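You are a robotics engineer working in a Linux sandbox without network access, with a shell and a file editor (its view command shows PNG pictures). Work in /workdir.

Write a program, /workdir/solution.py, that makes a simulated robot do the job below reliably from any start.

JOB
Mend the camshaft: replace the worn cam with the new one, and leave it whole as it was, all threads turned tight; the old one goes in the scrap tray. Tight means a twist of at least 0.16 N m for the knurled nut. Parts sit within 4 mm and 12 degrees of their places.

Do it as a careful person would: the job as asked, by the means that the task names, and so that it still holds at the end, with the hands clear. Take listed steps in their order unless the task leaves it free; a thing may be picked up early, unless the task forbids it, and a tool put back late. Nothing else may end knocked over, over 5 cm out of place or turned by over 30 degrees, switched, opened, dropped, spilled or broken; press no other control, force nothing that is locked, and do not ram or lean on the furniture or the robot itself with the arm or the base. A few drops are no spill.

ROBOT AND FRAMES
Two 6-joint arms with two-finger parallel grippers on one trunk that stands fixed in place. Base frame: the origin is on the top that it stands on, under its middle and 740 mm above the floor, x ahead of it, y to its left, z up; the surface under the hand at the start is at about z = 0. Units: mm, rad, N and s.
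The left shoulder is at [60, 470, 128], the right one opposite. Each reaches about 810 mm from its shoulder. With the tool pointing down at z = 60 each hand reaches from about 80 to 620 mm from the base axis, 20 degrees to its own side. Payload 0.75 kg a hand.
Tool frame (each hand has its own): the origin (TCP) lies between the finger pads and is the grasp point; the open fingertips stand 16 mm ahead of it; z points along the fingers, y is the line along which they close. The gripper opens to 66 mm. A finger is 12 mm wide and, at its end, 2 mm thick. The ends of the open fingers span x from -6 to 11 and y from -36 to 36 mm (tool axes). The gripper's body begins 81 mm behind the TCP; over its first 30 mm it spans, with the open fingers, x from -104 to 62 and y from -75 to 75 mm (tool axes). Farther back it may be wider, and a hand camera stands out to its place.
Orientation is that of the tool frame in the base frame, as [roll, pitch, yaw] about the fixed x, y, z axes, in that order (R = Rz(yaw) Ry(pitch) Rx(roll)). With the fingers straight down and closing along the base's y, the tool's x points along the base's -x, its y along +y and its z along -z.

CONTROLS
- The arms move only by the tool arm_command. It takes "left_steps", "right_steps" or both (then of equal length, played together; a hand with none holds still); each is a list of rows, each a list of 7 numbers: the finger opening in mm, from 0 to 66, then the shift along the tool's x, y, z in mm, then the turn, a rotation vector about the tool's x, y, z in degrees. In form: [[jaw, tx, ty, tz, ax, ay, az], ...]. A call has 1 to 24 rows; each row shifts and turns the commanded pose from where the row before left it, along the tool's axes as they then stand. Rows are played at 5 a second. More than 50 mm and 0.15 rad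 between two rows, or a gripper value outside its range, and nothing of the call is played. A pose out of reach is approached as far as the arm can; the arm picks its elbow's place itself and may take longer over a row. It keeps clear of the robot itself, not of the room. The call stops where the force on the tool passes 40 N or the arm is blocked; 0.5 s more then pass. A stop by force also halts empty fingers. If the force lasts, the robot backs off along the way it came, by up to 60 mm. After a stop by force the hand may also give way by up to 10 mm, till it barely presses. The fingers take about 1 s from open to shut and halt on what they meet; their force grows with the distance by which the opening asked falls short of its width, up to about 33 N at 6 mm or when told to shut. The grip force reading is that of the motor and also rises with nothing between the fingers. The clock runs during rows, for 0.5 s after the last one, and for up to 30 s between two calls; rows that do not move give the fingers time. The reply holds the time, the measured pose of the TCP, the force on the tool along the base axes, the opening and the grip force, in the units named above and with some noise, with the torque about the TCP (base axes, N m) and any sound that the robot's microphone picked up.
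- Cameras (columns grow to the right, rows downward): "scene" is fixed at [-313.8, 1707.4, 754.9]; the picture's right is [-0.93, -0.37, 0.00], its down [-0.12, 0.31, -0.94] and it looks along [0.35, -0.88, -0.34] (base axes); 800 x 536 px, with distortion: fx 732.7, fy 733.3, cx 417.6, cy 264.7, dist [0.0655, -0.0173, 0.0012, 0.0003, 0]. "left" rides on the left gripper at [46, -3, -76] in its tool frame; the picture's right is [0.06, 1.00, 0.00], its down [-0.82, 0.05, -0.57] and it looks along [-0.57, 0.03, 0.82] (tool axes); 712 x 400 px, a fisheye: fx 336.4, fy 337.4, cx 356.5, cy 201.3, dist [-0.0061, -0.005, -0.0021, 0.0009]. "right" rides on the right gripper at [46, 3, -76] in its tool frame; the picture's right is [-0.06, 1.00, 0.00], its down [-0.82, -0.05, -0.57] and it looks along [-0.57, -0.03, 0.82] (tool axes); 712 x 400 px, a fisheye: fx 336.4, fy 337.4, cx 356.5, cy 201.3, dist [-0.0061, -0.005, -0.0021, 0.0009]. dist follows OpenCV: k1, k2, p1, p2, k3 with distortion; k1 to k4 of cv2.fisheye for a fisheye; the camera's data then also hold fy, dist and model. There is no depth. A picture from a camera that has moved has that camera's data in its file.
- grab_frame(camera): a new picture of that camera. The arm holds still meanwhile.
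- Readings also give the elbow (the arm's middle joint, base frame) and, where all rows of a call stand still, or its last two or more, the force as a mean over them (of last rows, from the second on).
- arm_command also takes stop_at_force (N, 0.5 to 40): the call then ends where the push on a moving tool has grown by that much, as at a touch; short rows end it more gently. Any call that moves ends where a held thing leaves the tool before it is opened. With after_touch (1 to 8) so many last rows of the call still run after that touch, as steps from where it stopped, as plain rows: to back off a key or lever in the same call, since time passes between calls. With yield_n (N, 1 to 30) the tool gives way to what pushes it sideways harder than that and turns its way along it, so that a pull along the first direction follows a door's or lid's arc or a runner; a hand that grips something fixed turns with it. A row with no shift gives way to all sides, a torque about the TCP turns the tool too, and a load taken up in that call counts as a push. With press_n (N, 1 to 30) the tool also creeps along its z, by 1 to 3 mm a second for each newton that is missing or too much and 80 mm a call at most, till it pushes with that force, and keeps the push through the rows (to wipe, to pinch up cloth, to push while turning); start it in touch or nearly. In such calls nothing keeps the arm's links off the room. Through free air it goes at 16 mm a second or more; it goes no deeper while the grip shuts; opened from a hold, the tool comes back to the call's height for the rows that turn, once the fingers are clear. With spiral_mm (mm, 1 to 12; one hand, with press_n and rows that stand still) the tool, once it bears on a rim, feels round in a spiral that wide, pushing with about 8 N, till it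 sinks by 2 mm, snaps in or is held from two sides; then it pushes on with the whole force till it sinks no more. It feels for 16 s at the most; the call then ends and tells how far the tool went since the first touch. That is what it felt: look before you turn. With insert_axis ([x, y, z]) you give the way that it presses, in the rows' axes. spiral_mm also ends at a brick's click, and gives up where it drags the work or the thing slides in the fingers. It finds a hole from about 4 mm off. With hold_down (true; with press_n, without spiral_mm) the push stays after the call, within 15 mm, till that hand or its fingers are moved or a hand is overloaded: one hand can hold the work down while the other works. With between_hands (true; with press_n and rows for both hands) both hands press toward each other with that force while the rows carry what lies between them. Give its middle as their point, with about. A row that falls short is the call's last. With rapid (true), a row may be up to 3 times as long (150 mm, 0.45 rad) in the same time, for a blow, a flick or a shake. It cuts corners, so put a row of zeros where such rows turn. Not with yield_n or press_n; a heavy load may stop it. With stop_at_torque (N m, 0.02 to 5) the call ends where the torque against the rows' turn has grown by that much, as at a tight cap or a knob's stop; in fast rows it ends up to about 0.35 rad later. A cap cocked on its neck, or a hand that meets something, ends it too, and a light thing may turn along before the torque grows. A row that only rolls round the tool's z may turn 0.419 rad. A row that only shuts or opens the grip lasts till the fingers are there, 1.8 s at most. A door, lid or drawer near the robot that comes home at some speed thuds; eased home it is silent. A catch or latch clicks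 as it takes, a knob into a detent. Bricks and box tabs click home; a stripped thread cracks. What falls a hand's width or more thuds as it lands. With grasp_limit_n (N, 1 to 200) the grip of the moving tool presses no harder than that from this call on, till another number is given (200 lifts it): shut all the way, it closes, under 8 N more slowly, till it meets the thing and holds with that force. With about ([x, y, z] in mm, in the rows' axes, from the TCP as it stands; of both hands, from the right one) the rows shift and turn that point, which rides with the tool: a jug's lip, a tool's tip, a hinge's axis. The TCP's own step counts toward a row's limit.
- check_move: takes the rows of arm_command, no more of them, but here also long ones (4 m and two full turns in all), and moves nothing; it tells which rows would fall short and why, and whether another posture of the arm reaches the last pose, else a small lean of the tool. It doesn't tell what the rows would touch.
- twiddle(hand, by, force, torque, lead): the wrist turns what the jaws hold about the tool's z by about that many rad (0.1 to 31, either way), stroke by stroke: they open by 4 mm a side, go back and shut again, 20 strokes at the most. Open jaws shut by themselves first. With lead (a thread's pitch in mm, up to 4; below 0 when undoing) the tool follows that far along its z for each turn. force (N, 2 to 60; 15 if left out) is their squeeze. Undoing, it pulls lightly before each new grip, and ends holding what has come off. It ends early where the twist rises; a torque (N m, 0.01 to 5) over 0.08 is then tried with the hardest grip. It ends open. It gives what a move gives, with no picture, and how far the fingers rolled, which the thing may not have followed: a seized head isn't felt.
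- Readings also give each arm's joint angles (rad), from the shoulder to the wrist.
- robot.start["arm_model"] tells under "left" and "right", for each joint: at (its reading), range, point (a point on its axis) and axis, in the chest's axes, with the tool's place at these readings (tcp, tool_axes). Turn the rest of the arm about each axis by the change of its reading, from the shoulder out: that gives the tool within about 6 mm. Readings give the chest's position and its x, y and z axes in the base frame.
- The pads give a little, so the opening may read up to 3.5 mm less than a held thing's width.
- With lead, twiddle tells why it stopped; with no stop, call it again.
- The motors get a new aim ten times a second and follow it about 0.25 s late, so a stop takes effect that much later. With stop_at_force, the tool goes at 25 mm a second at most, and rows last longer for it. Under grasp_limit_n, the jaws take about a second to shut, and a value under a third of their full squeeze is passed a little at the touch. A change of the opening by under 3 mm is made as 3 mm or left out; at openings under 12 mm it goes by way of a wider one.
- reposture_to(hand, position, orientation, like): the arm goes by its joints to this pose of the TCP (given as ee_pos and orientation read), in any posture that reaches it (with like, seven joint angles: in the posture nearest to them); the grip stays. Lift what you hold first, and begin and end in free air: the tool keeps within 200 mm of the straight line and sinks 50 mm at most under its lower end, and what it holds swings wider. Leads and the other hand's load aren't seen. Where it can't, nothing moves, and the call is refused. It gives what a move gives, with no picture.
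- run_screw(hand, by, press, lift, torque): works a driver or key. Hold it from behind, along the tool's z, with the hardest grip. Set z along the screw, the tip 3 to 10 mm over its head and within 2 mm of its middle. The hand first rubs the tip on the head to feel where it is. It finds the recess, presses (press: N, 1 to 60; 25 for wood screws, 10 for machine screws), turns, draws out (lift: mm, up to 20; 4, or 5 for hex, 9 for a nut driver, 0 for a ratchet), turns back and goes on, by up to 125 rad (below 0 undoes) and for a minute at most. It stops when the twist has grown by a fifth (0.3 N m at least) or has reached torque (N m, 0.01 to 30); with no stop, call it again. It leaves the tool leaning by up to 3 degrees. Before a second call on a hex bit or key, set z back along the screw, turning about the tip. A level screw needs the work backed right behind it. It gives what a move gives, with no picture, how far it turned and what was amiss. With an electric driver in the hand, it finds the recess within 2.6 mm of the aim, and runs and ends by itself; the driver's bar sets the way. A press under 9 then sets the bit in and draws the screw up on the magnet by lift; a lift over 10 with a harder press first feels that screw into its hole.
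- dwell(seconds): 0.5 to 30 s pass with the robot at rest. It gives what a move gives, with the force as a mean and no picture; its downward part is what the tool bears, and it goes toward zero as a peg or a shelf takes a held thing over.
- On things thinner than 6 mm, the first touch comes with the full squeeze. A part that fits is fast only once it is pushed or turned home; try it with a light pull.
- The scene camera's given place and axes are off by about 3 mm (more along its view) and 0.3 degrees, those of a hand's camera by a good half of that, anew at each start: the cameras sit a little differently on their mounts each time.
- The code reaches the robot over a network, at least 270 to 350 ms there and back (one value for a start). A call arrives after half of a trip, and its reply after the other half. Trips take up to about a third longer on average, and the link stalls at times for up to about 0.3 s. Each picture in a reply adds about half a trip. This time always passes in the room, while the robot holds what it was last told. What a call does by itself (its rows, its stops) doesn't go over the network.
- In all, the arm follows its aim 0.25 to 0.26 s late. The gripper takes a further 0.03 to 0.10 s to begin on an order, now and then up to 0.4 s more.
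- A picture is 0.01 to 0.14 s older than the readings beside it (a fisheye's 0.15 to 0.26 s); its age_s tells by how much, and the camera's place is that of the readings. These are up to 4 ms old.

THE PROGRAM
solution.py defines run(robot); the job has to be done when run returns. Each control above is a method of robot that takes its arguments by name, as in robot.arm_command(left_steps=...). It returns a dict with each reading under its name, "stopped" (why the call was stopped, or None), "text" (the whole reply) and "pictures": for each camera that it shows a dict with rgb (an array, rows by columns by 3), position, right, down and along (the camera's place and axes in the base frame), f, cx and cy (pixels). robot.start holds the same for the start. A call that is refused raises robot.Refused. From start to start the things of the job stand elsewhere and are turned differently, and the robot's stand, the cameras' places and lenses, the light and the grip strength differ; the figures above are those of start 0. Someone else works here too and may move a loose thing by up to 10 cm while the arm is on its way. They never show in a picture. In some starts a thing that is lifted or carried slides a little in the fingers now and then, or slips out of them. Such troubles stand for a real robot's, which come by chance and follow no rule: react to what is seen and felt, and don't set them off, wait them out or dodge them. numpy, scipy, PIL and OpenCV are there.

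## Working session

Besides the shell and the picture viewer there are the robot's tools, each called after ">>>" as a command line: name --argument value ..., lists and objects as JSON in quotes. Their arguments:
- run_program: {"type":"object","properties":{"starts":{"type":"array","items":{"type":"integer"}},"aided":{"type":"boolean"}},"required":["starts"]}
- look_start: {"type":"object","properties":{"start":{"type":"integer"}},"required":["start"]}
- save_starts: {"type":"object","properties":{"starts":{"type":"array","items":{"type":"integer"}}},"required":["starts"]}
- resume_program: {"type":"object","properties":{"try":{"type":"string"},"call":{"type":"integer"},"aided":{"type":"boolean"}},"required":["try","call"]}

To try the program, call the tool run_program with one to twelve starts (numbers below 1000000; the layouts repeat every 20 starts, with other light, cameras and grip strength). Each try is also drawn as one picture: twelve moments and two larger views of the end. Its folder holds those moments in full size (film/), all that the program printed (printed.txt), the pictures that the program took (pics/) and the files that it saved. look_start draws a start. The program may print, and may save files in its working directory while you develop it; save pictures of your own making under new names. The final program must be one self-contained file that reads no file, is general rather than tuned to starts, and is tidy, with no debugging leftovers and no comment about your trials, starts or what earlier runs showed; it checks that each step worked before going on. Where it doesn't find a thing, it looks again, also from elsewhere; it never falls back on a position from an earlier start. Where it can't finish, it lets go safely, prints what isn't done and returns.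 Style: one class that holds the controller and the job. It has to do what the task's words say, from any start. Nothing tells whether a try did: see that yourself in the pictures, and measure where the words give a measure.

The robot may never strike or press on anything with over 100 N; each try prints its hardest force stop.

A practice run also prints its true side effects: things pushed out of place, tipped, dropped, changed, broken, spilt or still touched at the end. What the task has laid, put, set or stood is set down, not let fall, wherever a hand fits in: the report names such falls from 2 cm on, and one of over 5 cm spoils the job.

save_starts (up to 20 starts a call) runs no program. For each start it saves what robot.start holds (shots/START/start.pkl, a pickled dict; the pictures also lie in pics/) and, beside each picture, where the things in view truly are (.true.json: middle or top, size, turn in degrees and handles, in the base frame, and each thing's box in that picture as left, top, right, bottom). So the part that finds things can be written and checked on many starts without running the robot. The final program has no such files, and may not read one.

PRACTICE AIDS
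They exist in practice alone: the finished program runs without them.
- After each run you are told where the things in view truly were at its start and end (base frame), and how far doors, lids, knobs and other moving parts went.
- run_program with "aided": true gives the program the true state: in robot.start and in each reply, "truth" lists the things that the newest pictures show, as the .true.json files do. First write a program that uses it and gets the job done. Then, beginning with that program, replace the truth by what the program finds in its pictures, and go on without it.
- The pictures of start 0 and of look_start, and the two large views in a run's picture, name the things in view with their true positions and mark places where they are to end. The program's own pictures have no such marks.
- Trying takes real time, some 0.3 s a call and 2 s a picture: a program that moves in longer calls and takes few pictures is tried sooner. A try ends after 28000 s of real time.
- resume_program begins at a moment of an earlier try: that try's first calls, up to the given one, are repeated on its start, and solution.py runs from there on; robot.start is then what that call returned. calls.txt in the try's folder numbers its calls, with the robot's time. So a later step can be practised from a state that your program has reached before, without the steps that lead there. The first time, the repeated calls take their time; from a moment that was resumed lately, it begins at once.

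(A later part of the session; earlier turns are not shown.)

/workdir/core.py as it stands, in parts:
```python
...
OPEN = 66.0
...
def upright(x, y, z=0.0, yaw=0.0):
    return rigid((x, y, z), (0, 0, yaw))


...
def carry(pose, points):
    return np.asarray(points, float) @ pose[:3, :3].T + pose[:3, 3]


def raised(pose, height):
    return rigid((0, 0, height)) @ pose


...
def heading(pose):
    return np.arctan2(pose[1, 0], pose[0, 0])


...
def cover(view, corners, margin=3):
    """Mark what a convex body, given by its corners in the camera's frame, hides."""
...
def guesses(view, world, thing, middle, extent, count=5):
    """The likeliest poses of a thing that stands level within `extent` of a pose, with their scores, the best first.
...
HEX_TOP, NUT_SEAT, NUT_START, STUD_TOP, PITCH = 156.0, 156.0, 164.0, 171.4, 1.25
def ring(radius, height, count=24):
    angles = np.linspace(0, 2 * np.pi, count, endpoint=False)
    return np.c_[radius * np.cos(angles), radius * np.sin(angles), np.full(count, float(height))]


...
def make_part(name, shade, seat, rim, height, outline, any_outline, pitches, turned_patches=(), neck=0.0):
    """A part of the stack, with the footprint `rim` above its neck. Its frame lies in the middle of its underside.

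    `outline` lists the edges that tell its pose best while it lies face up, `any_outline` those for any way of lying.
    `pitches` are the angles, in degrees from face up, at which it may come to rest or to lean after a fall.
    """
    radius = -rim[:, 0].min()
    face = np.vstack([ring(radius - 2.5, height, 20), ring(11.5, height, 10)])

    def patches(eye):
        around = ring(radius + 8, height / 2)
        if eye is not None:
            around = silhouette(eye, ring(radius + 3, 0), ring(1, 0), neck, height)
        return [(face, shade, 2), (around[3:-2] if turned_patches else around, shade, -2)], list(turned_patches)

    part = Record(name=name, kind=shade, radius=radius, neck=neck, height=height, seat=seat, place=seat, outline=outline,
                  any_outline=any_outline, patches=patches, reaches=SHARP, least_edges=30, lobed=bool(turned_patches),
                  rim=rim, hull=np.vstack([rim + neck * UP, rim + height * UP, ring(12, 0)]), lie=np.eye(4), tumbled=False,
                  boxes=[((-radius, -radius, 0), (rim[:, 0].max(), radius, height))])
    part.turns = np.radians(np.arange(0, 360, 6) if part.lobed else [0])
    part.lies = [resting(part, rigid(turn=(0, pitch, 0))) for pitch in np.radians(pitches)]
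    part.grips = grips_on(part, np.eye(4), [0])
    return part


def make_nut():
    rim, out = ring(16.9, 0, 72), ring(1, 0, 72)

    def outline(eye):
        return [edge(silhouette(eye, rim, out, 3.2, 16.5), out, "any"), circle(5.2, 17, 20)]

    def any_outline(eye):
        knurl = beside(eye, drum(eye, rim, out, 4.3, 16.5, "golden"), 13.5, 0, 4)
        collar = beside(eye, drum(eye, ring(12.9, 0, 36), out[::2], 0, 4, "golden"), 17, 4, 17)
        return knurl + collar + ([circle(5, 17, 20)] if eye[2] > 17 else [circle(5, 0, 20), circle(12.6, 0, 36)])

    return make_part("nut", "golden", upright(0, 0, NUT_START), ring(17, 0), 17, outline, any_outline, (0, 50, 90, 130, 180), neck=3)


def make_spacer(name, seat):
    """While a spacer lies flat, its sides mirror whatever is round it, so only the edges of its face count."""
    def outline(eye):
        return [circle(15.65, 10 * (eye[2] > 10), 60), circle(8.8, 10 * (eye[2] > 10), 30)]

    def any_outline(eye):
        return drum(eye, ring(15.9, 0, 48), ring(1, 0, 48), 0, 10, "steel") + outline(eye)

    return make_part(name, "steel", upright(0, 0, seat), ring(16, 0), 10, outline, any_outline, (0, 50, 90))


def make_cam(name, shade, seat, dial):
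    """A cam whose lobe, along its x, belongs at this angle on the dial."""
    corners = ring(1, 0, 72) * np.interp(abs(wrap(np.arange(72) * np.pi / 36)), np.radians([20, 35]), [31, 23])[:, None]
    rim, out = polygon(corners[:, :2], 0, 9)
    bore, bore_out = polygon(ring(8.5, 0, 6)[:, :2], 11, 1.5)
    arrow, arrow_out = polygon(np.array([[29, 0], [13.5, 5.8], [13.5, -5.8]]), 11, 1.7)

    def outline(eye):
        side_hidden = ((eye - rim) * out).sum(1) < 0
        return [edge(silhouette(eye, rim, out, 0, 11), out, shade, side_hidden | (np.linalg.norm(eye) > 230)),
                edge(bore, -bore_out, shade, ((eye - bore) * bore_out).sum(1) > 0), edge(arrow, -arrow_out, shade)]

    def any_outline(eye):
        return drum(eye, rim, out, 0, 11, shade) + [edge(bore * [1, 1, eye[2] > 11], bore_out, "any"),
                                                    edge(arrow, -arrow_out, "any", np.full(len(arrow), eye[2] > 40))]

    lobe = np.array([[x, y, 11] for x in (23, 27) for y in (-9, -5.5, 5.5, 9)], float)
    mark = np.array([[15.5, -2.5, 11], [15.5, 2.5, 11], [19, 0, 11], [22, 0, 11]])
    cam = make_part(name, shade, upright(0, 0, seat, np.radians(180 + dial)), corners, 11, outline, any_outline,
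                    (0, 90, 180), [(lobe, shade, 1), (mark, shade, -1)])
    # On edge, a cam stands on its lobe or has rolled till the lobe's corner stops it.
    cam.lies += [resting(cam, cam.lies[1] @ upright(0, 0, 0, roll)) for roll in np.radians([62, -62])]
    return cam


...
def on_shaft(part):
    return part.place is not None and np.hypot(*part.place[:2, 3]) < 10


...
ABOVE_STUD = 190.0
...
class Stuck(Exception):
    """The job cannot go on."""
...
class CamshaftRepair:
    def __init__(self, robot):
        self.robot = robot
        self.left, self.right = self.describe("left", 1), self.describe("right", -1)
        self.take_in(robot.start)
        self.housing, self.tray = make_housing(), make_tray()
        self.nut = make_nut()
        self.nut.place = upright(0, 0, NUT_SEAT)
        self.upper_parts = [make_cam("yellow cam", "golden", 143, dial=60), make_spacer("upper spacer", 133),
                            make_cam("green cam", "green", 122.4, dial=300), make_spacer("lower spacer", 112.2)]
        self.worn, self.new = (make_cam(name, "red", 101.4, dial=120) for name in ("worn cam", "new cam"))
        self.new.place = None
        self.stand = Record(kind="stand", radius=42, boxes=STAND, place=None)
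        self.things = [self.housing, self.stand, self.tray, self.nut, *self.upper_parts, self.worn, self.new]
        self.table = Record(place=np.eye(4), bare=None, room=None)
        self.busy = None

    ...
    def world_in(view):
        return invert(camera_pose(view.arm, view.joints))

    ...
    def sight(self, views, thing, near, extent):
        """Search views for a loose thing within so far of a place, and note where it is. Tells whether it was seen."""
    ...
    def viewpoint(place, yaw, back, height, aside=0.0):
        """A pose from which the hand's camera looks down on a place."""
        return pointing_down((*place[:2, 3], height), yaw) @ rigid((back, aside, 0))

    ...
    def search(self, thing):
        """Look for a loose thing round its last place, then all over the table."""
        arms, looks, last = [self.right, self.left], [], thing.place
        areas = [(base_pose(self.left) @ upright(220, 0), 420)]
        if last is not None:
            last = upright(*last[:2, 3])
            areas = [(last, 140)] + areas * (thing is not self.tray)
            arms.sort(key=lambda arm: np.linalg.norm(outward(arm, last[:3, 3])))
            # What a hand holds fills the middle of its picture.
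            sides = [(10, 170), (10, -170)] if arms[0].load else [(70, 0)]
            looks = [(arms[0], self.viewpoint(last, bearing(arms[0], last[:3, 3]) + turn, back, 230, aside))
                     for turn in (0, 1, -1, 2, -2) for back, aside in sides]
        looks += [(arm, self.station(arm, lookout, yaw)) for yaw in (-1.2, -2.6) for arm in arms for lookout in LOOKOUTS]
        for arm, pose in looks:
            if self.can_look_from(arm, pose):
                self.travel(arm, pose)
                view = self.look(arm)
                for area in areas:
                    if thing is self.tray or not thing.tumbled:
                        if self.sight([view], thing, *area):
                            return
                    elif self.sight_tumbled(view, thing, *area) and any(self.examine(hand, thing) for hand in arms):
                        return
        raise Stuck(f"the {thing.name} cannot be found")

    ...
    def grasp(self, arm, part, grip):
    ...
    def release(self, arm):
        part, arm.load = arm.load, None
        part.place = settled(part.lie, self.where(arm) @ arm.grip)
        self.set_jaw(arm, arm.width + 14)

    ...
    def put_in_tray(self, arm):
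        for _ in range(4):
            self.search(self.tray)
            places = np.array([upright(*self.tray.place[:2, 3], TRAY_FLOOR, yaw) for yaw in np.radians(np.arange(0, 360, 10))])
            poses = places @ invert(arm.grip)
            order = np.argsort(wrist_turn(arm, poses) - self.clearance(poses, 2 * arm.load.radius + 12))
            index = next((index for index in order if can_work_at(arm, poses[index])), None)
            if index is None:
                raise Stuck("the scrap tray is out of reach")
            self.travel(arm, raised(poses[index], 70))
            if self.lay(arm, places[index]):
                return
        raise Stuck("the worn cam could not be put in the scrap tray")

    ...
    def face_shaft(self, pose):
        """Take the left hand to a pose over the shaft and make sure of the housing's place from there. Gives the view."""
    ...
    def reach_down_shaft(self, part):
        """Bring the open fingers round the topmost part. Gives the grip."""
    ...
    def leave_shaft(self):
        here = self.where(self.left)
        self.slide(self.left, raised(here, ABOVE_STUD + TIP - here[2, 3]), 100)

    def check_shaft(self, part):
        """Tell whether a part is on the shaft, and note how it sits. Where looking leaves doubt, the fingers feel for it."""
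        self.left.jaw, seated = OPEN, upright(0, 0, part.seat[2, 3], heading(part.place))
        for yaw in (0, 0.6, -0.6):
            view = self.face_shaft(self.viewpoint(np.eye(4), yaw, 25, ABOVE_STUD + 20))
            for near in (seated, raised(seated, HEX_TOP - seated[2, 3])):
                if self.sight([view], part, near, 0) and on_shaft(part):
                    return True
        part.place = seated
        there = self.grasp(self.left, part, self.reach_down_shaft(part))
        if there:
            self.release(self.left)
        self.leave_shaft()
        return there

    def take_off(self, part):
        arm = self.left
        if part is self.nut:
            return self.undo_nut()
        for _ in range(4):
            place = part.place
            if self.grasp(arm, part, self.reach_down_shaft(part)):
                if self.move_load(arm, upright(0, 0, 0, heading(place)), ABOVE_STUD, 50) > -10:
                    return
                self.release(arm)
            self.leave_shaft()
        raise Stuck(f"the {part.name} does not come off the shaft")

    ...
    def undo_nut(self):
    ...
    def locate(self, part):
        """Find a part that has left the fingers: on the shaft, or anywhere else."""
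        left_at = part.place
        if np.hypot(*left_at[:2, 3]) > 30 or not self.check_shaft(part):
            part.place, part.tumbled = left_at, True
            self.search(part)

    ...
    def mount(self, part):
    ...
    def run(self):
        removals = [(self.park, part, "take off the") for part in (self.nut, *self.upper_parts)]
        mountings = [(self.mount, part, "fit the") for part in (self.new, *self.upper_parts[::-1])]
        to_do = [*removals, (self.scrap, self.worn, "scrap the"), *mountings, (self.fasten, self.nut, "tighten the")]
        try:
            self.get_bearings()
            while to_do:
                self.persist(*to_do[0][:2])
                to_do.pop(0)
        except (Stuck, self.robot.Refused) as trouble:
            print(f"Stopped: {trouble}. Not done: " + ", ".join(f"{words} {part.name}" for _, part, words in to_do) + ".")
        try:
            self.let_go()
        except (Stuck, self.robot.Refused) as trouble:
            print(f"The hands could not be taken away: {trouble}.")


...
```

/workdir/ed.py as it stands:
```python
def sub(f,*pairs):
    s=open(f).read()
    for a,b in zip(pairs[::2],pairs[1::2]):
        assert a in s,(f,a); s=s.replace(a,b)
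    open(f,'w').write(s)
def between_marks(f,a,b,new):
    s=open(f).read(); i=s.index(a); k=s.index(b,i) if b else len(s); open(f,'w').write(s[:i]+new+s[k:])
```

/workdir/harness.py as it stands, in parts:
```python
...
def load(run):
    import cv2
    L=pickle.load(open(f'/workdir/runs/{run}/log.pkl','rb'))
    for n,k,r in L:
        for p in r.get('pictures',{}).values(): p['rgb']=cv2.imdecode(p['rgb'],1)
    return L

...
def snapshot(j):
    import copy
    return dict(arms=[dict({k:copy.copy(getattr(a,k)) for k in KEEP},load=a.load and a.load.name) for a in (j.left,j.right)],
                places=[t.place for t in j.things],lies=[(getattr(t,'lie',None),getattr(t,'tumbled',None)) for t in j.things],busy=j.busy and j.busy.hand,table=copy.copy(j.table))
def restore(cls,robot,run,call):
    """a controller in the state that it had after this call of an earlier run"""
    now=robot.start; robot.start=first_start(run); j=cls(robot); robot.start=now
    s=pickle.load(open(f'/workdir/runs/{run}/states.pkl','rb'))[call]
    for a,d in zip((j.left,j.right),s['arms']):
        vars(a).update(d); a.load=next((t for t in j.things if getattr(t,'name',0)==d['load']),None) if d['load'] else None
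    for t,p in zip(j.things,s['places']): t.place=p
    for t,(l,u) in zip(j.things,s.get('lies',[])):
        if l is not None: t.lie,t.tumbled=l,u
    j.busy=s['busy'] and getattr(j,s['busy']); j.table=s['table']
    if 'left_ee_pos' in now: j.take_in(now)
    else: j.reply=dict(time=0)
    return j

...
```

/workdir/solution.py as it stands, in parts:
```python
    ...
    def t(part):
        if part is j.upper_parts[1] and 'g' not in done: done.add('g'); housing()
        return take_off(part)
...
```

```bash
cd /workdir; python3 - <<'E'
from ed import *
between_marks('p8_shaft.py','    def check_shaft','    def take_off','''    def sight_on_shaft(self, part):
        """Look for a part on its seat or caught on the shaft's shoulder, and note how it sits. Tells whether it was seen."""
        self.left.jaw, seated = OPEN, upright(0, 0, part.seat[2, 3], heading(part.place))
        for yaw in (0, 0.6, -0.6):
            view = self.face_shaft(self.viewpoint(np.eye(4), yaw, 25, ABOVE_STUD + 20))
            if part.lobed:
                cover(view, carry(self.world_in(view), [ring(8, seated[2, 3] + part.height), ring(6, STUD_TOP)]), 1)
            for near in (seated, raised(seated, HEX_TOP - seated[2, 3])):
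                if self.sight([view], part, near, 0) and on_shaft(part):
                    return True
        part.place = seated
        return False

    def feel_on_shaft(self, part):
        there = self.grasp(self.left, part, self.reach_down_shaft(part))
        if there:
            self.release(self.left)
        self.leave_shaft()
        return there

    def note_angle(self, cam):
        """Note in which of the six ways the topmost cam sits on the shaft: that is how it belongs."""
        if not self.sight_on_shaft(cam):
            raise Stuck(f"the {cam.name} is not seen on the shaft")
        cam.seat = cam.place = upright(0, 0, cam.seat[2, 3], np.pi / 3 * round(heading(cam.place) / (np.pi / 3)))
        cam.noted = True

''')
sub('p8_shaft.py','''            return self.undo_nut()
        for _ in range(4):''','''            return self.undo_nut()
        if part.lobed and not part.noted:
            self.note_angle(part)
        for _ in range(4):''')
sub('p9_job.py','''or not self.check_shaft(part):''','''or not (self.sight_on_shaft(part) or self.feel_on_shaft(part)):''',
'''            self.search(self.tray)
        raise Stuck(f"the {part.name} does not stay in the scrap tray")
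''','''            view = self.search(self.tray)
            if max(score for score, _ in guesses(view, self.world_in(view), part, self.tray.place, 45)) < 0.35:
                self.locate(part)
        raise Stuck(f"the {part.name} does not stay in the scrap tray")

    def renew(self, cam):
        cam.seat, cam.noted = self.worn.seat, True
        self.mount(cam)
''',
'''        mountings = [(self.mount, part, "fit the") for part in (self.new, *self.upper_parts[::-1])]
        to_do = [*removals, (self.scrap, self.worn, "scrap the"), *mountings, (self.fasten, self.nut, "tighten the")]
''','''        mountings = [(self.mount, part, "put back the") for part in self.upper_parts[::-1]]
        to_do = [*removals, (self.scrap, self.worn, "scrap the"), (self.renew, self.new, "fit the"),
                 *mountings, (self.fasten, self.nut, "tighten the")]
''')
sub('p7_hand.py','''"""Look for a loose thing round its last place, then all over the table."""''','''"""Look for a loose thing round its last place, then all over the table. Gives the view in which it was seen."""''',
'''            last = upright(*last[:2, 3])
''','''            last = upright(*last[:2, 3], 0, heading(last))
''','''                        if self.sight([view], thing, *area):
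                            return
''','''                        if self.sight([view], thing, *area):
                            return view
''','''for hand in arms):
                        return
''','''for hand in arms):
                        return view
''')
sub('p5_ctrl.py','''make_cam("yellow cam", "golden", 143, dial=60)''','''make_cam("yellow cam", "golden", 143)''','''122.4, dial=300)''','''122.4)''','''101.4, dial=120)''','''101.4)''')
sub('p4_shapes.py','''def make_cam(name, shade, seat, dial):
    """A cam whose lobe, along its x, belongs at this angle on the dial."""''','''def make_cam(name, shade, seat):
    """A cam, with its lobe along its x."""''','''    cam = make_part(name, shade, upright(0, 0, seat, np.radians(180 + dial)), corners, 11, outline, any_outline,
                    (0, 90, 180), [(lobe, shade, 1), (mark, shade, -1)])
''','''    cam = make_part(name, shade, seat, corners, 11, outline, any_outline, (0, 90, 180), [(lobe, shade, 1), (mark, shade, -1)])
    cam.noted = False
''','upright(0, 0, NUT_START), ring(17, 0)','NUT_START, ring(17, 0)','"steel", upright(0, 0, seat), ring','"steel", seat, ring','least_edges=30','least_edges=25',
'''    radius = -rim[:, 0].min()
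''','''    radius, seat = -rim[:, 0].min(), upright(0, 0, seat)
''')
sub('harness.py','''places=[t.place for t in j.things],''','''places=[t.place for t in j.things],seats=[(getattr(t,'seat',None),getattr(t,'noted',None)) for t in j.things],''',
'''    j.busy=s['busy']''','''    for t,(l,u) in zip(j.things,s.get('seats',[])):
        if l is not None: t.seat,t.noted=l,u
    j.busy=s['busy']''')
E
python3 build.py; cp dev.py solution.py; python3 -m pyflakes core.py 2>&1 | head; grep -n "check_shaft\|dial" core.py; awk 'length>130' core.py | wc -l;  awk 'length>120' core.py | wc -l
```

```text
python3.13: No module named pyflakes
7
42
```

>>> run_program --starts '[4100,4201,4302,4403,4504,4605,4706,4807,4908,5009,5110,5211]' --aided true

```text
start 4100: the program ran to its end; ended at 778 s after 382 calls; force stops 0; side effects: none; picture: runs/037_start4100/film.png
truly, at the start (base frame, mm): blue cam middle [241.0, 90.0, 65.0], turned -90.0 degrees; cam spacer middle [245.0, 90.0, 76.0], turned -90.0 degrees; white cam middle [247.0, 94.0, 86.0], turned 150.0 degrees; cam spacer middle [245.0, 90.0, 97.0], turned -90.0 degrees; new cam middle [215.0, -130.0, 6.0], turned 144.0 degrees; cam spacer middle [245.0, 90.0, 117.0], turned -90.0 degrees; green cam middle [243.0, 94.0, 128.0], turned -150.0 degrees; cam spacer middle [245.0, 90.0, 138.0], turned -90.0 degrees; yellow cam middle [243.0, 87.0, 149.0], turned -30.0 degrees; knurled nut middle [245.0, 90.0, 165.0], turned -90.0 degrees; worn cam middle [247.0, 87.0, 107.0], turned 30.0 degrees; scrap tray top [415.0, -130.0, 4.0], turned -110.0 degrees; cam switch housing middle [257.0, 90.0, 85.0], turned -90.0 degrees; scrap tray middle [415.0, -130.0, 18.0], turned -110.0 degrees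; timing chart middle [409.0, 460.0, 133.0], turned -108.0 degrees
truly, at the end (base frame, mm): blue cam middle [240.0, 91.0, 65.0], turned -90.0 degrees; cam spacer middle [244.0, 91.0, 76.0], turned -90.0 degrees; white cam middle [246.0, 95.0, 86.0], turned 150.0 degrees; cam spacer middle [244.0, 91.0, 97.0], turned -90.0 degrees; new cam middle [246.0, 88.0, 107.0], turned 31.0 degrees; cam spacer middle [244.0, 91.0, 117.0], turned -60.0 degrees; green cam middle [242.0, 95.0, 128.0], turned -150.0 degrees; cam spacer middle [243.0, 92.0, 138.0], turned -120.0 degrees; yellow cam middle [242.0, 88.0, 149.0], turned -31.0 degrees; knurled nut middle [244.0, 91.0, 165.0], turned -175.0 degrees; worn cam middle [409.0, -128.0, 10.0], turned -79.0 degrees; timing chart middle [409.0, 460.0, 133.0], turned -108.0 degrees

start 4201: the program ran to its end; ended at 840 s after 417 calls; force stops 0; side effects: none; picture: runs/037_start4201/film.png
truly, at the start (base frame, mm): blue cam middle [141.0, 40.0, 65.0], turned -90.0 degrees; cam spacer middle [145.0, 40.0, 76.0], turned -90.0 degrees; white cam middle [147.0, 43.0, 86.0], turned 150.0 degrees; cam spacer middle [145.0, 40.0, 97.0], turned -90.0 degrees; new cam middle [182.0, -137.0, 6.0], turned -77.0 degrees; green cam middle [143.0, 43.0, 128.0], turned -150.0 degrees; yellow cam middle [143.0, 37.0, 149.0], turned -30.0 degrees; knurled nut middle [145.0, 40.0, 165.0], turned -90.0 degrees; worn cam middle [147.0, 37.0, 107.0], turned 30.0 degrees; scrap tray top [199.0, -305.0, 4.0], turned -102.0 degrees; timing chart middle [407.0, 348.0, 133.0], turned -92.0 degrees; cam switch housing middle [157.0, 40.0, 85.0], turned -90.0 degrees; scrap tray middle [199.0, -305.0, 18.0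], turned -102.0 degrees
truly, at the end (base frame, mm): blue cam middle [141.0, 41.0, 65.0], turned -90.0 degrees; cam spacer middle [145.0, 41.0, 76.0], turned -90.0 degrees; white cam middle [147.0, 44.0, 86.0], turned 150.0 degrees; cam spacer middle [145.0, 41.0, 97.0], turned -90.0 degrees; new cam middle [147.0, 37.0, 107.0], turned 31.0 degrees; cam spacer middle [144.0, 41.0, 118.0], turned -120.0 degrees; green cam middle [143.0, 44.0, 128.0], turned -149.0 degrees; cam spacer middle [144.0, 41.0, 139.0], turned -114.0 degrees; yellow cam middle [143.0, 37.0, 149.0], turned -32.0 degrees; knurled nut middle [145.0, 41.0, 163.0], turned 142.0 degrees; worn cam middle [200.0, -306.0, 10.0], turned 81.0 degrees; scrap tray top [199.0, -305.0, 4.0], turned -102.0 degrees; timing chart middle [407.0, 348.0, 133.0], turned -92.0 degrees; scrap tray middle [199.0, -305.0, 18.0], turned -102.0 degrees

start 4302: the program ran to its end; ended at 705 s after 352 calls; force stops 0; side effects: none; picture: runs/037_start4302/film.png
truly, at the start (base frame, mm): blue cam middle [291.0, 90.0, 65.0], turned -90.0 degrees; cam spacer middle [295.0, 90.0, 76.0], turned -90.0 degrees; white cam middle [297.0, 93.0, 86.0], turned 150.0 degrees; cam spacer middle [295.0, 90.0, 97.0], turned -90.0 degrees; new cam middle [116.0, -59.0, 6.0], turned 70.0 degrees; cam spacer middle [295.0, 90.0, 117.0], turned -90.0 degrees; green cam middle [293.0, 93.0, 128.0], turned -150.0 degrees; cam spacer middle [295.0, 90.0, 138.0], turned -90.0 degrees; yellow cam middle [293.0, 87.0, 149.0], turned -30.0 degrees; knurled nut middle [295.0, 90.0, 165.0], turned -90.0 degrees; worn cam middle [297.0, 87.0, 107.0], turned 30.0 degrees; scrap tray top [347.0, -124.0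, 4.0], turned -108.0 degrees; cam switch housing middle [307.0, 90.0, 85.0], turned -90.0 degrees; timing chart middle [499.0, 443.0, 133.0], turned -83.0 degrees; scrap tray middle [347.0, -124.0, 18.0], turned -108.0 degrees
truly, at the end (base frame, mm): blue cam middle [288.0, 93.0, 65.0], turned -91.0 degrees; cam spacer middle [292.0, 93.0, 76.0], turned -91.0 degrees; white cam middle [294.0, 96.0, 86.0], turned 149.0 degrees; cam spacer middle [292.0, 93.0, 97.0], turned -91.0 degrees; new cam middle [294.0, 90.0, 107.0], turned 30.0 degrees; cam spacer middle [292.0, 93.0, 117.0], turned -91.0 degrees; green cam middle [291.0, 96.0, 128.0], turned -151.0 degrees; cam spacer middle [292.0, 93.0, 138.0], turned -90.0 degrees; yellow cam middle [290.0, 90.0, 149.0], turned -31.0 degrees; knurled nut middle [292.0, 93.0, 165.0], turned -152.0 degrees; worn cam middle [349.0, -125.0, 10.0], turned 40.0 degrees; scrap tray top [348.0, -121.0, 4.0], turned -108.0 degrees; timing chart middle [499.0, 443.0, 133.0], turned -83.0 degrees

start 4403: the program ran to its end; ended at 770 s after 381 calls; force stops 0; side effects: none; picture: runs/037_start4403/film.png
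truly, at the start (base frame, mm): blue cam middle [141.0, 90.0, 65.0], turned -90.0 degrees; cam spacer middle [145.0, 90.0, 76.0], turned -90.0 degrees; white cam middle [147.0, 93.0, 86.0], turned 150.0 degrees; cam spacer middle [145.0, 90.0, 97.0], turned -90.0 degrees; new cam middle [208.0, -44.0, 6.0], turned -105.0 degrees; cam spacer middle [145.0, 90.0, 117.0], turned -90.0 degrees; green cam middle [143.0, 93.0, 128.0], turned -150.0 degrees; cam spacer middle [145.0, 90.0, 138.0], turned -90.0 degrees; yellow cam middle [143.0, 87.0, 149.0], turned -30.0 degrees; knurled nut middle [145.0, 90.0, 165.0], turned -90.0 degrees; worn cam middle [147.0, 87.0, 107.0], turned 30.0 degrees; scrap tray top [155.0, -231.0, 4.0], turned -22.0 degrees; cam switch housing middle [157.0, 90.0, 85.0], turned -90.0 degrees; timing chart middle [365.0, 450.0, 133.0], turned -99.0 degrees; scrap tray middle [155.0, -231.0, 18.0], turned -22.0 degrees
truly, at the end (base frame, mm): blue cam middle [140.0, 91.0, 65.0], turned -90.0 degrees; cam spacer middle [144.0, 91.0, 76.0], turned -90.0 degrees; white cam middle [146.0, 94.0, 86.0], turned 150.0 degrees; cam spacer middle [144.0, 91.0, 97.0], turned -90.0 degrees; new cam middle [146.0, 88.0, 107.0], turned 30.0 degrees; cam spacer middle [144.0, 91.0, 117.0], turned -99.0 degrees; green cam middle [143.0, 95.0, 128.0], turned -150.0 degrees; cam spacer middle [144.0, 91.0, 138.0], turned -93.0 degrees; yellow cam middle [142.0, 88.0, 149.0], turned -31.0 degrees; knurled nut middle [144.0, 91.0, 165.0], turned 161.0 degrees; worn cam middle [160.0, -229.0, 10.0], turned 131.0 degrees; scrap tray top [155.0, -231.0, 4.0], turned -22.0 degrees; timing chart middle [365.0, 450.0, 133.0], turned -99.0 degrees; scrap tray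 middle [155.0, -231.0, 18.0], turned -22.0 degrees

start 4504: the program ran to its end; ended at 734 s after 366 calls; force stops 0; side effects: none; picture: runs/037_start4504/film.png
truly, at the start (base frame, mm): blue cam middle [191.0, 90.0, 65.0], turned -90.0 degrees; cam spacer middle [195.0, 90.0, 76.0], turned -90.0 degrees; white cam middle [197.0, 93.0, 86.0], turned 150.0 degrees; cam spacer middle [195.0, 90.0, 97.0], turned -90.0 degrees; new cam middle [40.0, -146.0, 6.0], turned -8.0 degrees; cam spacer middle [195.0, 90.0, 117.0], turned -90.0 degrees; green cam middle [193.0, 93.0, 128.0], turned -150.0 degrees; cam spacer middle [195.0, 90.0, 138.0], turned -90.0 degrees; yellow cam middle [193.0, 87.0, 149.0], turned -30.0 degrees; knurled nut middle [195.0, 90.0, 165.0], turned -90.0 degrees; worn cam middle [197.0, 87.0, 107.0], turned 30.0 degrees; scrap tray top [370.0, -232.0, 4.0], turned -75.0 degrees; cam switch housing middle [207.0, 90.0, 85.0], turned -90.0 degrees; timing chart middle [437.0, 343.0, 133.0], turned -92.0 degrees; scrap tray middle [370.0, -232.0, 18.0], turned -75.0 degrees
truly, at the end (base frame, mm): blue cam middle [189.0, 93.0, 65.0], turned -91.0 degrees; cam spacer middle [193.0, 93.0, 76.0], turned -91.0 degrees; white cam middle [195.0, 96.0, 86.0], turned 149.0 degrees; cam spacer middle [193.0, 93.0, 97.0], turned -91.0 degrees; new cam middle [195.0, 89.0, 107.0], turned 29.0 degrees; cam spacer middle [192.0, 92.0, 117.0], turned -91.0 degrees; green cam middle [191.0, 96.0, 128.0], turned -151.0 degrees; cam spacer middle [192.0, 92.0, 138.0], turned -91.0 degrees; yellow cam middle [191.0, 89.0, 149.0], turned -32.0 degrees; knurled nut middle [193.0, 93.0, 165.0], turned -152.0 degrees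; worn cam middle [377.0, -232.0, 10.0], turned 71.0 degrees; timing chart middle [437.0, 343.0, 133.0], turned -92.0 degrees; scrap tray middle [370.0, -229.0, 18.0], turned -75.0 degrees

start 4605: the program ran to its end; ended at 820 s after 420 calls; force stops 0; side effects: none; picture: runs/037_start4605/film.png
truly, at the start (base frame, mm): blue cam middle [241.0, -10.0, 65.0], turned -90.0 degrees; cam spacer middle [245.0, -10.0, 76.0], turned -90.0 degrees; white cam middle [247.0, -6.0, 86.0], turned 150.0 degrees; cam spacer middle [245.0, -10.0, 97.0], turned -90.0 degrees; new cam middle [190.0, -198.0, 6.0], turned -7.0 degrees; cam spacer middle [245.0, -10.0, 117.0], turned -90.0 degrees; green cam middle [243.0, -6.0, 128.0], turned -150.0 degrees; cam spacer middle [245.0, -10.0, 138.0], turned -90.0 degrees; yellow cam middle [243.0, -13.0, 149.0], turned -30.0 degrees; knurled nut middle [245.0, -10.0, 165.0], turned -90.0 degrees; worn cam middle [247.0, -13.0, 107.0], turned 30.0 degrees; scrap tray top [366.0, -218.0, 4.0], turned -122.0 degrees; scrap tray middle [366.0, -218.0, 18.0], turned -122.0 degrees; timing chart middle [494.0, 265.0, 133.0], turned -93.0 degrees; cam switch housing middle [257.0, -10.0, 85.0], turned -90.0 degrees
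truly, at the end (base frame, mm): blue cam middle [241.0, -9.0, 65.0], turned -90.0 degrees; cam spacer middle [245.0, -9.0, 76.0], turned -90.0 degrees; white cam middle [247.0, -6.0, 86.0], turned 150.0 degrees; cam spacer middle [245.0, -9.0, 97.0], turned -90.0 degrees; new cam middle [247.0, -13.0, 107.0], turned 31.0 degrees; cam spacer middle [244.0, -9.0, 117.0], turned -89.0 degrees; green cam middle [242.0, -6.0, 128.0], turned -150.0 degrees; cam spacer middle [244.0, -9.0, 138.0], turned -101.0 degrees; yellow cam middle [243.0, -13.0, 149.0], turned -31.0 degrees; knurled nut middle [245.0, -9.0, 165.0], turned -89.0 degrees; worn cam middle [368.0, -214.0, 10.0], turned 87.0 degrees; timing chart middle [494.0, 265.0, 133.0], turned -93.0 degrees; scrap tray middle [366.0, -218.0, 18.0], turned -122.0 degrees

start 4706: the program ran to its end; ended at 707 s after 363 calls; force stops 0; side effects: none; picture: runs/037_start4706/film.png
truly, at the start (base frame, mm): blue cam middle [291.0, 90.0, 65.0], turned -90.0 degrees; cam spacer middle [295.0, 90.0, 76.0], turned -90.0 degrees; white cam middle [297.0, 93.0, 86.0], turned 150.0 degrees; cam spacer middle [295.0, 90.0, 97.0], turned -90.0 degrees; new cam middle [156.0, -110.0, 6.0], turned -67.0 degrees; cam spacer middle [295.0, 90.0, 117.0], turned -90.0 degrees; green cam middle [293.0, 93.0, 128.0], turned -150.0 degrees; cam spacer middle [295.0, 90.0, 138.0], turned -90.0 degrees; yellow cam middle [293.0, 87.0, 149.0], turned -30.0 degrees; knurled nut middle [295.0, 90.0, 165.0], turned -90.0 degrees; worn cam middle [297.0, 87.0, 107.0], turned 30.0 degrees; scrap tray top [456.0, -100.0, 4.0], turned -77.0 degrees; cam switch housing middle [307.0, 90.0, 85.0], turned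 -90.0 degrees; scrap tray middle [456.0, -100.0, 18.0], turned -77.0 degrees; timing chart middle [457.0, 429.0, 133.0], turned -76.0 degrees
truly, at the end (base frame, mm): blue cam middle [289.0, 92.0, 65.0], turned -91.0 degrees; white cam middle [295.0, 95.0, 86.0], turned 150.0 degrees; new cam middle [295.0, 88.0, 107.0], turned 30.0 degrees; green cam middle [291.0, 95.0, 128.0], turned -149.0 degrees; yellow cam middle [291.0, 88.0, 149.0], turned -31.0 degrees; knurled nut middle [293.0, 92.0, 165.0], turned -163.0 degrees; worn cam middle [462.0, -101.0, 10.0], turned 71.0 degrees; timing chart middle [457.0, 429.0, 133.0], turned -76.0 degrees

start 4807: the program ran to its end; ended at 773 s after 380 calls; force stops 0; side effects: none; picture: runs/037_start4807/film.png
truly, at the start (base frame, mm): blue cam middle [291.0, 90.0, 65.0], turned -90.0 degrees; cam spacer middle [295.0, 90.0, 76.0], turned -90.0 degrees; white cam middle [297.0, 94.0, 86.0], turned 150.0 degrees; cam spacer middle [295.0, 90.0, 97.0], turned -90.0 degrees; new cam middle [391.0, -35.0, 6.0], turned -90.0 degrees; cam spacer middle [295.0, 90.0, 117.0], turned -90.0 degrees; green cam middle [293.0, 94.0, 128.0], turned -150.0 degrees; cam spacer middle [295.0, 90.0, 138.0], turned -90.0 degrees; yellow cam middle [293.0, 87.0, 149.0], turned -30.0 degrees; knurled nut middle [295.0, 90.0, 165.0], turned -90.0 degrees; worn cam middle [297.0, 87.0, 107.0], turned 30.0 degrees; scrap tray top [351.0, -221.0, 4.0], turned -106.0 degrees; cam switch housing middle [307.0, 90.0, 85.0], turned -90.0 degrees; scrap tray middle [351.0, -221.0, 18.0], turned -106.0 degrees; timing chart middle [539.0, 405.0, 133.0], turned -94.0 degrees
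truly, at the end (base frame, mm): blue cam middle [290.0, 91.0, 65.0], turned -90.0 degrees; cam spacer middle [294.0, 91.0, 76.0], turned -90.0 degrees; white cam middle [296.0, 95.0, 86.0], turned 150.0 degrees; cam spacer middle [294.0, 91.0, 97.0], turned -90.0 degrees; new cam middle [296.0, 87.0, 107.0], turned 30.0 degrees; cam spacer middle [293.0, 91.0, 118.0], turned -90.0 degrees; green cam middle [292.0, 95.0, 128.0], turned -150.0 degrees; cam spacer middle [294.0, 92.0, 139.0], turned -91.0 degrees; yellow cam middle [292.0, 88.0, 149.0], turned -32.0 degrees; knurled nut middle [294.0, 91.0, 163.0], turned 148.0 degrees; worn cam middle [354.0, -223.0, 10.0], turned 72.0 degrees; scrap tray top [351.0, -221.0, 4.0], turned -106.0 degrees; timing chart middle [539.0, 405.0, 133.0], turned -94.0 degrees; scrap tray middle [351.0, -221.0, 18.0], turned -106.0 degrees

start 4908: the program ran to its end; ended at 745 s after 376 calls; force stops 0; side effects: none; picture: runs/037_start4908/film.png
truly, at the start (base frame, mm): blue cam middle [141.0, 40.0, 65.0], turned -90.0 degrees; cam spacer middle [145.0, 40.0, 76.0], turned -90.0 degrees; white cam middle [147.0, 44.0, 86.0], turned 150.0 degrees; cam spacer middle [145.0, 40.0, 97.0], turned -90.0 degrees; new cam middle [142.0, -124.0, 6.0], turned 80.0 degrees; cam spacer middle [145.0, 40.0, 117.0], turned -90.0 degrees; green cam middle [143.0, 44.0, 128.0], turned -150.0 degrees; cam spacer middle [145.0, 40.0, 138.0], turned -90.0 degrees; yellow cam middle [143.0, 37.0, 149.0], turned -30.0 degrees; knurled nut middle [145.0, 40.0, 165.0], turned -90.0 degrees; worn cam middle [147.0, 37.0, 107.0], turned 30.0 degrees; scrap tray top [312.0, -246.0, 4.0], turned -88.0 degrees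; timing chart middle [293.0, 411.0, 133.0], turned -93.0 degrees; scrap tray middle [312.0, -246.0, 18.0], turned -88.0 degrees; cam switch housing middle [157.0, 40.0, 85.0], turned -90.0 degrees
truly, at the end (base frame, mm): blue cam middle [140.0, 42.0, 65.0], turned -91.0 degrees; cam spacer middle [144.0, 42.0, 76.0], turned -91.0 degrees; white cam middle [146.0, 45.0, 86.0], turned 149.0 degrees; cam spacer middle [144.0, 42.0, 97.0], turned -91.0 degrees; new cam middle [146.0, 38.0, 107.0], turned 30.0 degrees; cam spacer middle [144.0, 42.0, 117.0], turned -91.0 degrees; green cam middle [142.0, 45.0, 128.0], turned -150.0 degrees; cam spacer middle [144.0, 42.0, 138.0], turned -82.0 degrees; yellow cam middle [142.0, 38.0, 149.0], turned -31.0 degrees; knurled nut middle [144.0, 42.0, 165.0], turned -143.0 degrees; worn cam middle [320.0, -252.0, 10.0], turned 61.0 degrees; timing chart middle [293.0, 411.0, 133.0], turned -93.0 degrees; scrap tray middle [311.0, -251.0, 18.0], turned -88.0 degrees

start 5009: the program ran to its end; ended at 742 s after 375 calls; force stops 0; side effects: none; picture: runs/037_start5009/film.png
truly, at the start (base frame, mm): blue cam middle [291.0, 90.0, 65.0], turned -90.0 degrees; cam spacer middle [295.0, 90.0, 76.0], turned -90.0 degrees; white cam middle [297.0, 93.0, 86.0], turned 150.0 degrees; cam spacer middle [295.0, 90.0, 97.0], turned -90.0 degrees; new cam middle [95.0, -140.0, 6.0], turned 40.0 degrees; cam spacer middle [295.0, 90.0, 117.0], turned -90.0 degrees; green cam middle [293.0, 93.0, 128.0], turned -150.0 degrees; cam spacer middle [295.0, 90.0, 138.0], turned -90.0 degrees; yellow cam middle [293.0, 87.0, 149.0], turned -30.0 degrees; knurled nut middle [295.0, 90.0, 165.0],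 turned -90.0 degrees; worn cam middle [297.0, 87.0, 107.0], turned 30.0 degrees; scrap tray top [349.0, -173.0, 4.0], turned -79.0 degrees; cam switch housing middle [307.0, 90.0, 85.0], turned -90.0 degrees; scrap tray middle [349.0, -173.0, 18.0], turned -79.0 degrees; timing chart middle [498.0, 413.0, 133.0], turned -93.0 degrees
truly, at the end (base frame, mm): blue cam middle [290.0, 92.0, 65.0], turned -90.0 degrees; cam spacer middle [294.0, 92.0, 76.0], turned -90.0 degrees; white cam middle [296.0, 95.0, 86.0], turned 150.0 degrees; cam spacer middle [294.0, 92.0, 97.0], turned -90.0 degrees; new cam middle [295.0, 88.0, 107.0], turned 31.0 degrees; cam spacer middle [293.0, 91.0, 117.0], turned -90.0 degrees; green cam middle [291.0, 95.0, 128.0], turned -149.0 degrees; yellow cam middle [291.0, 88.0, 149.0], turned -31.0 degrees; knurled nut middle [294.0, 92.0, 165.0], turned -166.0 degrees; worn cam middle [355.0, -172.0, 10.0], turned 101.0 degrees; scrap tray top [349.0, -173.0, 4.0], turned -79.0 degrees; timing chart middle [498.0, 413.0, 133.0], turned -93.0 degrees; scrap tray middle [349.0, -173.0, 18.0], turned -79.0 degrees

start 5110: the program ran to its end; ended at 740 s after 369 calls; force stops 0; side effects: none; picture: runs/037_start5110/film.png
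truly, at the start (base frame, mm): blue cam middle [241.0, 90.0, 65.0], turned -90.0 degrees; white cam middle [247.0, 93.0, 86.0], turned 150.0 degrees; new cam middle [386.0, -98.0, 6.0], turned 2.0 degrees; green cam middle [243.0, 93.0, 128.0], turned -150.0 degrees; yellow cam middle [243.0, 87.0, 149.0], turned -30.0 degrees; knurled nut middle [245.0, 90.0, 165.0], turned -90.0 degrees; worn cam middle [247.0, 87.0, 107.0], turned 30.0 degrees; scrap tray top [417.0, -235.0, 4.0], turned -60.0 degrees; cam switch housing middle [257.0, 90.0, 85.0], turned -90.0 degrees; timing chart middle [415.0, 418.0, 133.0], turned -101.0 degrees; scrap tray middle [417.0, -235.0, 18.0], turned -60.0 degrees
truly, at the end (base frame, mm): blue cam middle [240.0, 91.0, 65.0], turned -90.0 degrees; white cam middle [246.0, 94.0, 86.0], turned 150.0 degrees; new cam middle [246.0, 88.0, 107.0], turned 31.0 degrees; green cam middle [242.0, 94.0, 128.0], turned -150.0 degrees; yellow cam middle [242.0, 87.0, 149.0], turned -31.0 degrees; knurled nut middle [244.0, 91.0, 165.0], turned -150.0 degrees; worn cam middle [423.0, -235.0, 10.0], turned 92.0 degrees; scrap tray top [418.0, -237.0, 4.0], turned -60.0 degrees; timing chart middle [415.0, 418.0, 133.0], turned -101.0 degrees; scrap tray middle [418.0, -237.0, 18.0], turned -60.0 degrees

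start 5211: the program ran to its end; ended at 770 s after 378 calls; force stops 0; side effects: none; picture: runs/037_start5211/film.png
truly, at the start (base frame, mm): blue cam middle [241.0, 90.0, 65.0], turned -90.0 degrees; white cam middle [247.0, 94.0, 86.0], turned 150.0 degrees; new cam middle [155.0, -82.0, 6.0], turned -75.0 degrees; green cam middle [243.0, 94.0, 128.0], turned -150.0 degrees; yellow cam middle [243.0, 87.0, 149.0], turned -30.0 degrees; knurled nut middle [245.0, 90.0, 165.0], turned -90.0 degrees; worn cam middle [247.0, 87.0, 107.0], turned 30.0 degrees; scrap tray top [423.0, -234.0, 4.0], turned -125.0 degrees; cam switch housing middle [257.0, 90.0, 85.0], turned -90.0 degrees; scrap tray middle [423.0, -234.0, 18.0], turned -125.0 degrees
truly, at the end (base frame, mm): blue cam middle [239.0, 93.0, 65.0], turned -91.0 degrees; white cam middle [245.0, 96.0, 86.0], turned 149.0 degrees; new cam middle [245.0, 89.0, 107.0], turned 30.0 degrees; cam spacer middle [243.0, 92.0, 117.0], turned 101.0 degrees; green cam middle [241.0, 96.0, 128.0], turned -150.0 degrees; yellow cam middle [241.0, 89.0, 149.0], turned -31.0 degrees; knurled nut middle [243.0, 93.0, 165.0], turned -175.0 degrees; worn cam middle [426.0, -232.0, 10.0], turned 51.0 degrees; scrap tray top [424.0, -229.0, 4.0], turned -125.0 degrees; timing chart middle [484.0, 448.0, 133.0], turned -87.0 degrees; scrap tray middle [424.0, -229.0, 18.0], turned -125.0 degrees
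```

```bash
cd /workdir; cat > drift.py <<'E'
import sys,re,pickle,numpy as np
for run in sys.argv[1:]:
    L=pickle.load(open(f'runs/{run}/log.pkl','rb')); last=None; s=run
    marks=[(int(m.group(1)),m.group(2)) for m in re.finditer(r'#(\d+) \S+ +((?:undo_nut|take_off \w+|put_on \w+|do_up_nut|fetch \w+ \w+))',open(f'runs/{run}/out.txt').read())]
    for m,(n,k,r) in enumerate(L):
        t=[np.array(t['centre'][:2],float) for t in r.get('truth',[]) if t['name']=='cam switch housing']
        if t:
            if last is None: first=last=t[0]
            if abs(t[0]-last).max()>0: s+=' | #%d %s %s'%(m,[b for a,b in marks if a<m][-1:],(t[0]-first).astype(int)); last=t[0]
    print(s)
E
python3 drift.py $(cd runs; ls -d 037*)
```

```text
037_start4100 | #331 ['do_up_nut'] [-1  1]
037_start4201 | #39 ['undo_nut'] [0 1]
037_start4302 | #49 ['undo_nut'] [-2  2] | #318 ['do_up_nut'] [-3  3]
037_start4403 | #336 ['do_up_nut'] [-1  1]
037_start4504 | #49 ['undo_nut'] [-1  1] | #341 ['do_up_nut'] [-2  2]
037_start4605 | #77 ['undo_nut'] [0 1]
037_start4706 | #53 ['undo_nut'] [-1  1] | #318 ['do_up_nut'] [-2  2]
037_start4807 | #322 ['do_up_nut'] [-1  1]
037_start4908 | #332 ['do_up_nut'] [-1  2]
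037_start5009 | #49 ['undo_nut'] [-1  1]
037_start5110 | #328 ['do_up_nut'] [0 1] | #338 ['do_up_nut'] [-1  1]
037_start5211 | #49 ['undo_nut'] [-1  1] | #320 ['put_on nut'] [-1  2] | #334 ['do_up_nut'] [-2  2]
```

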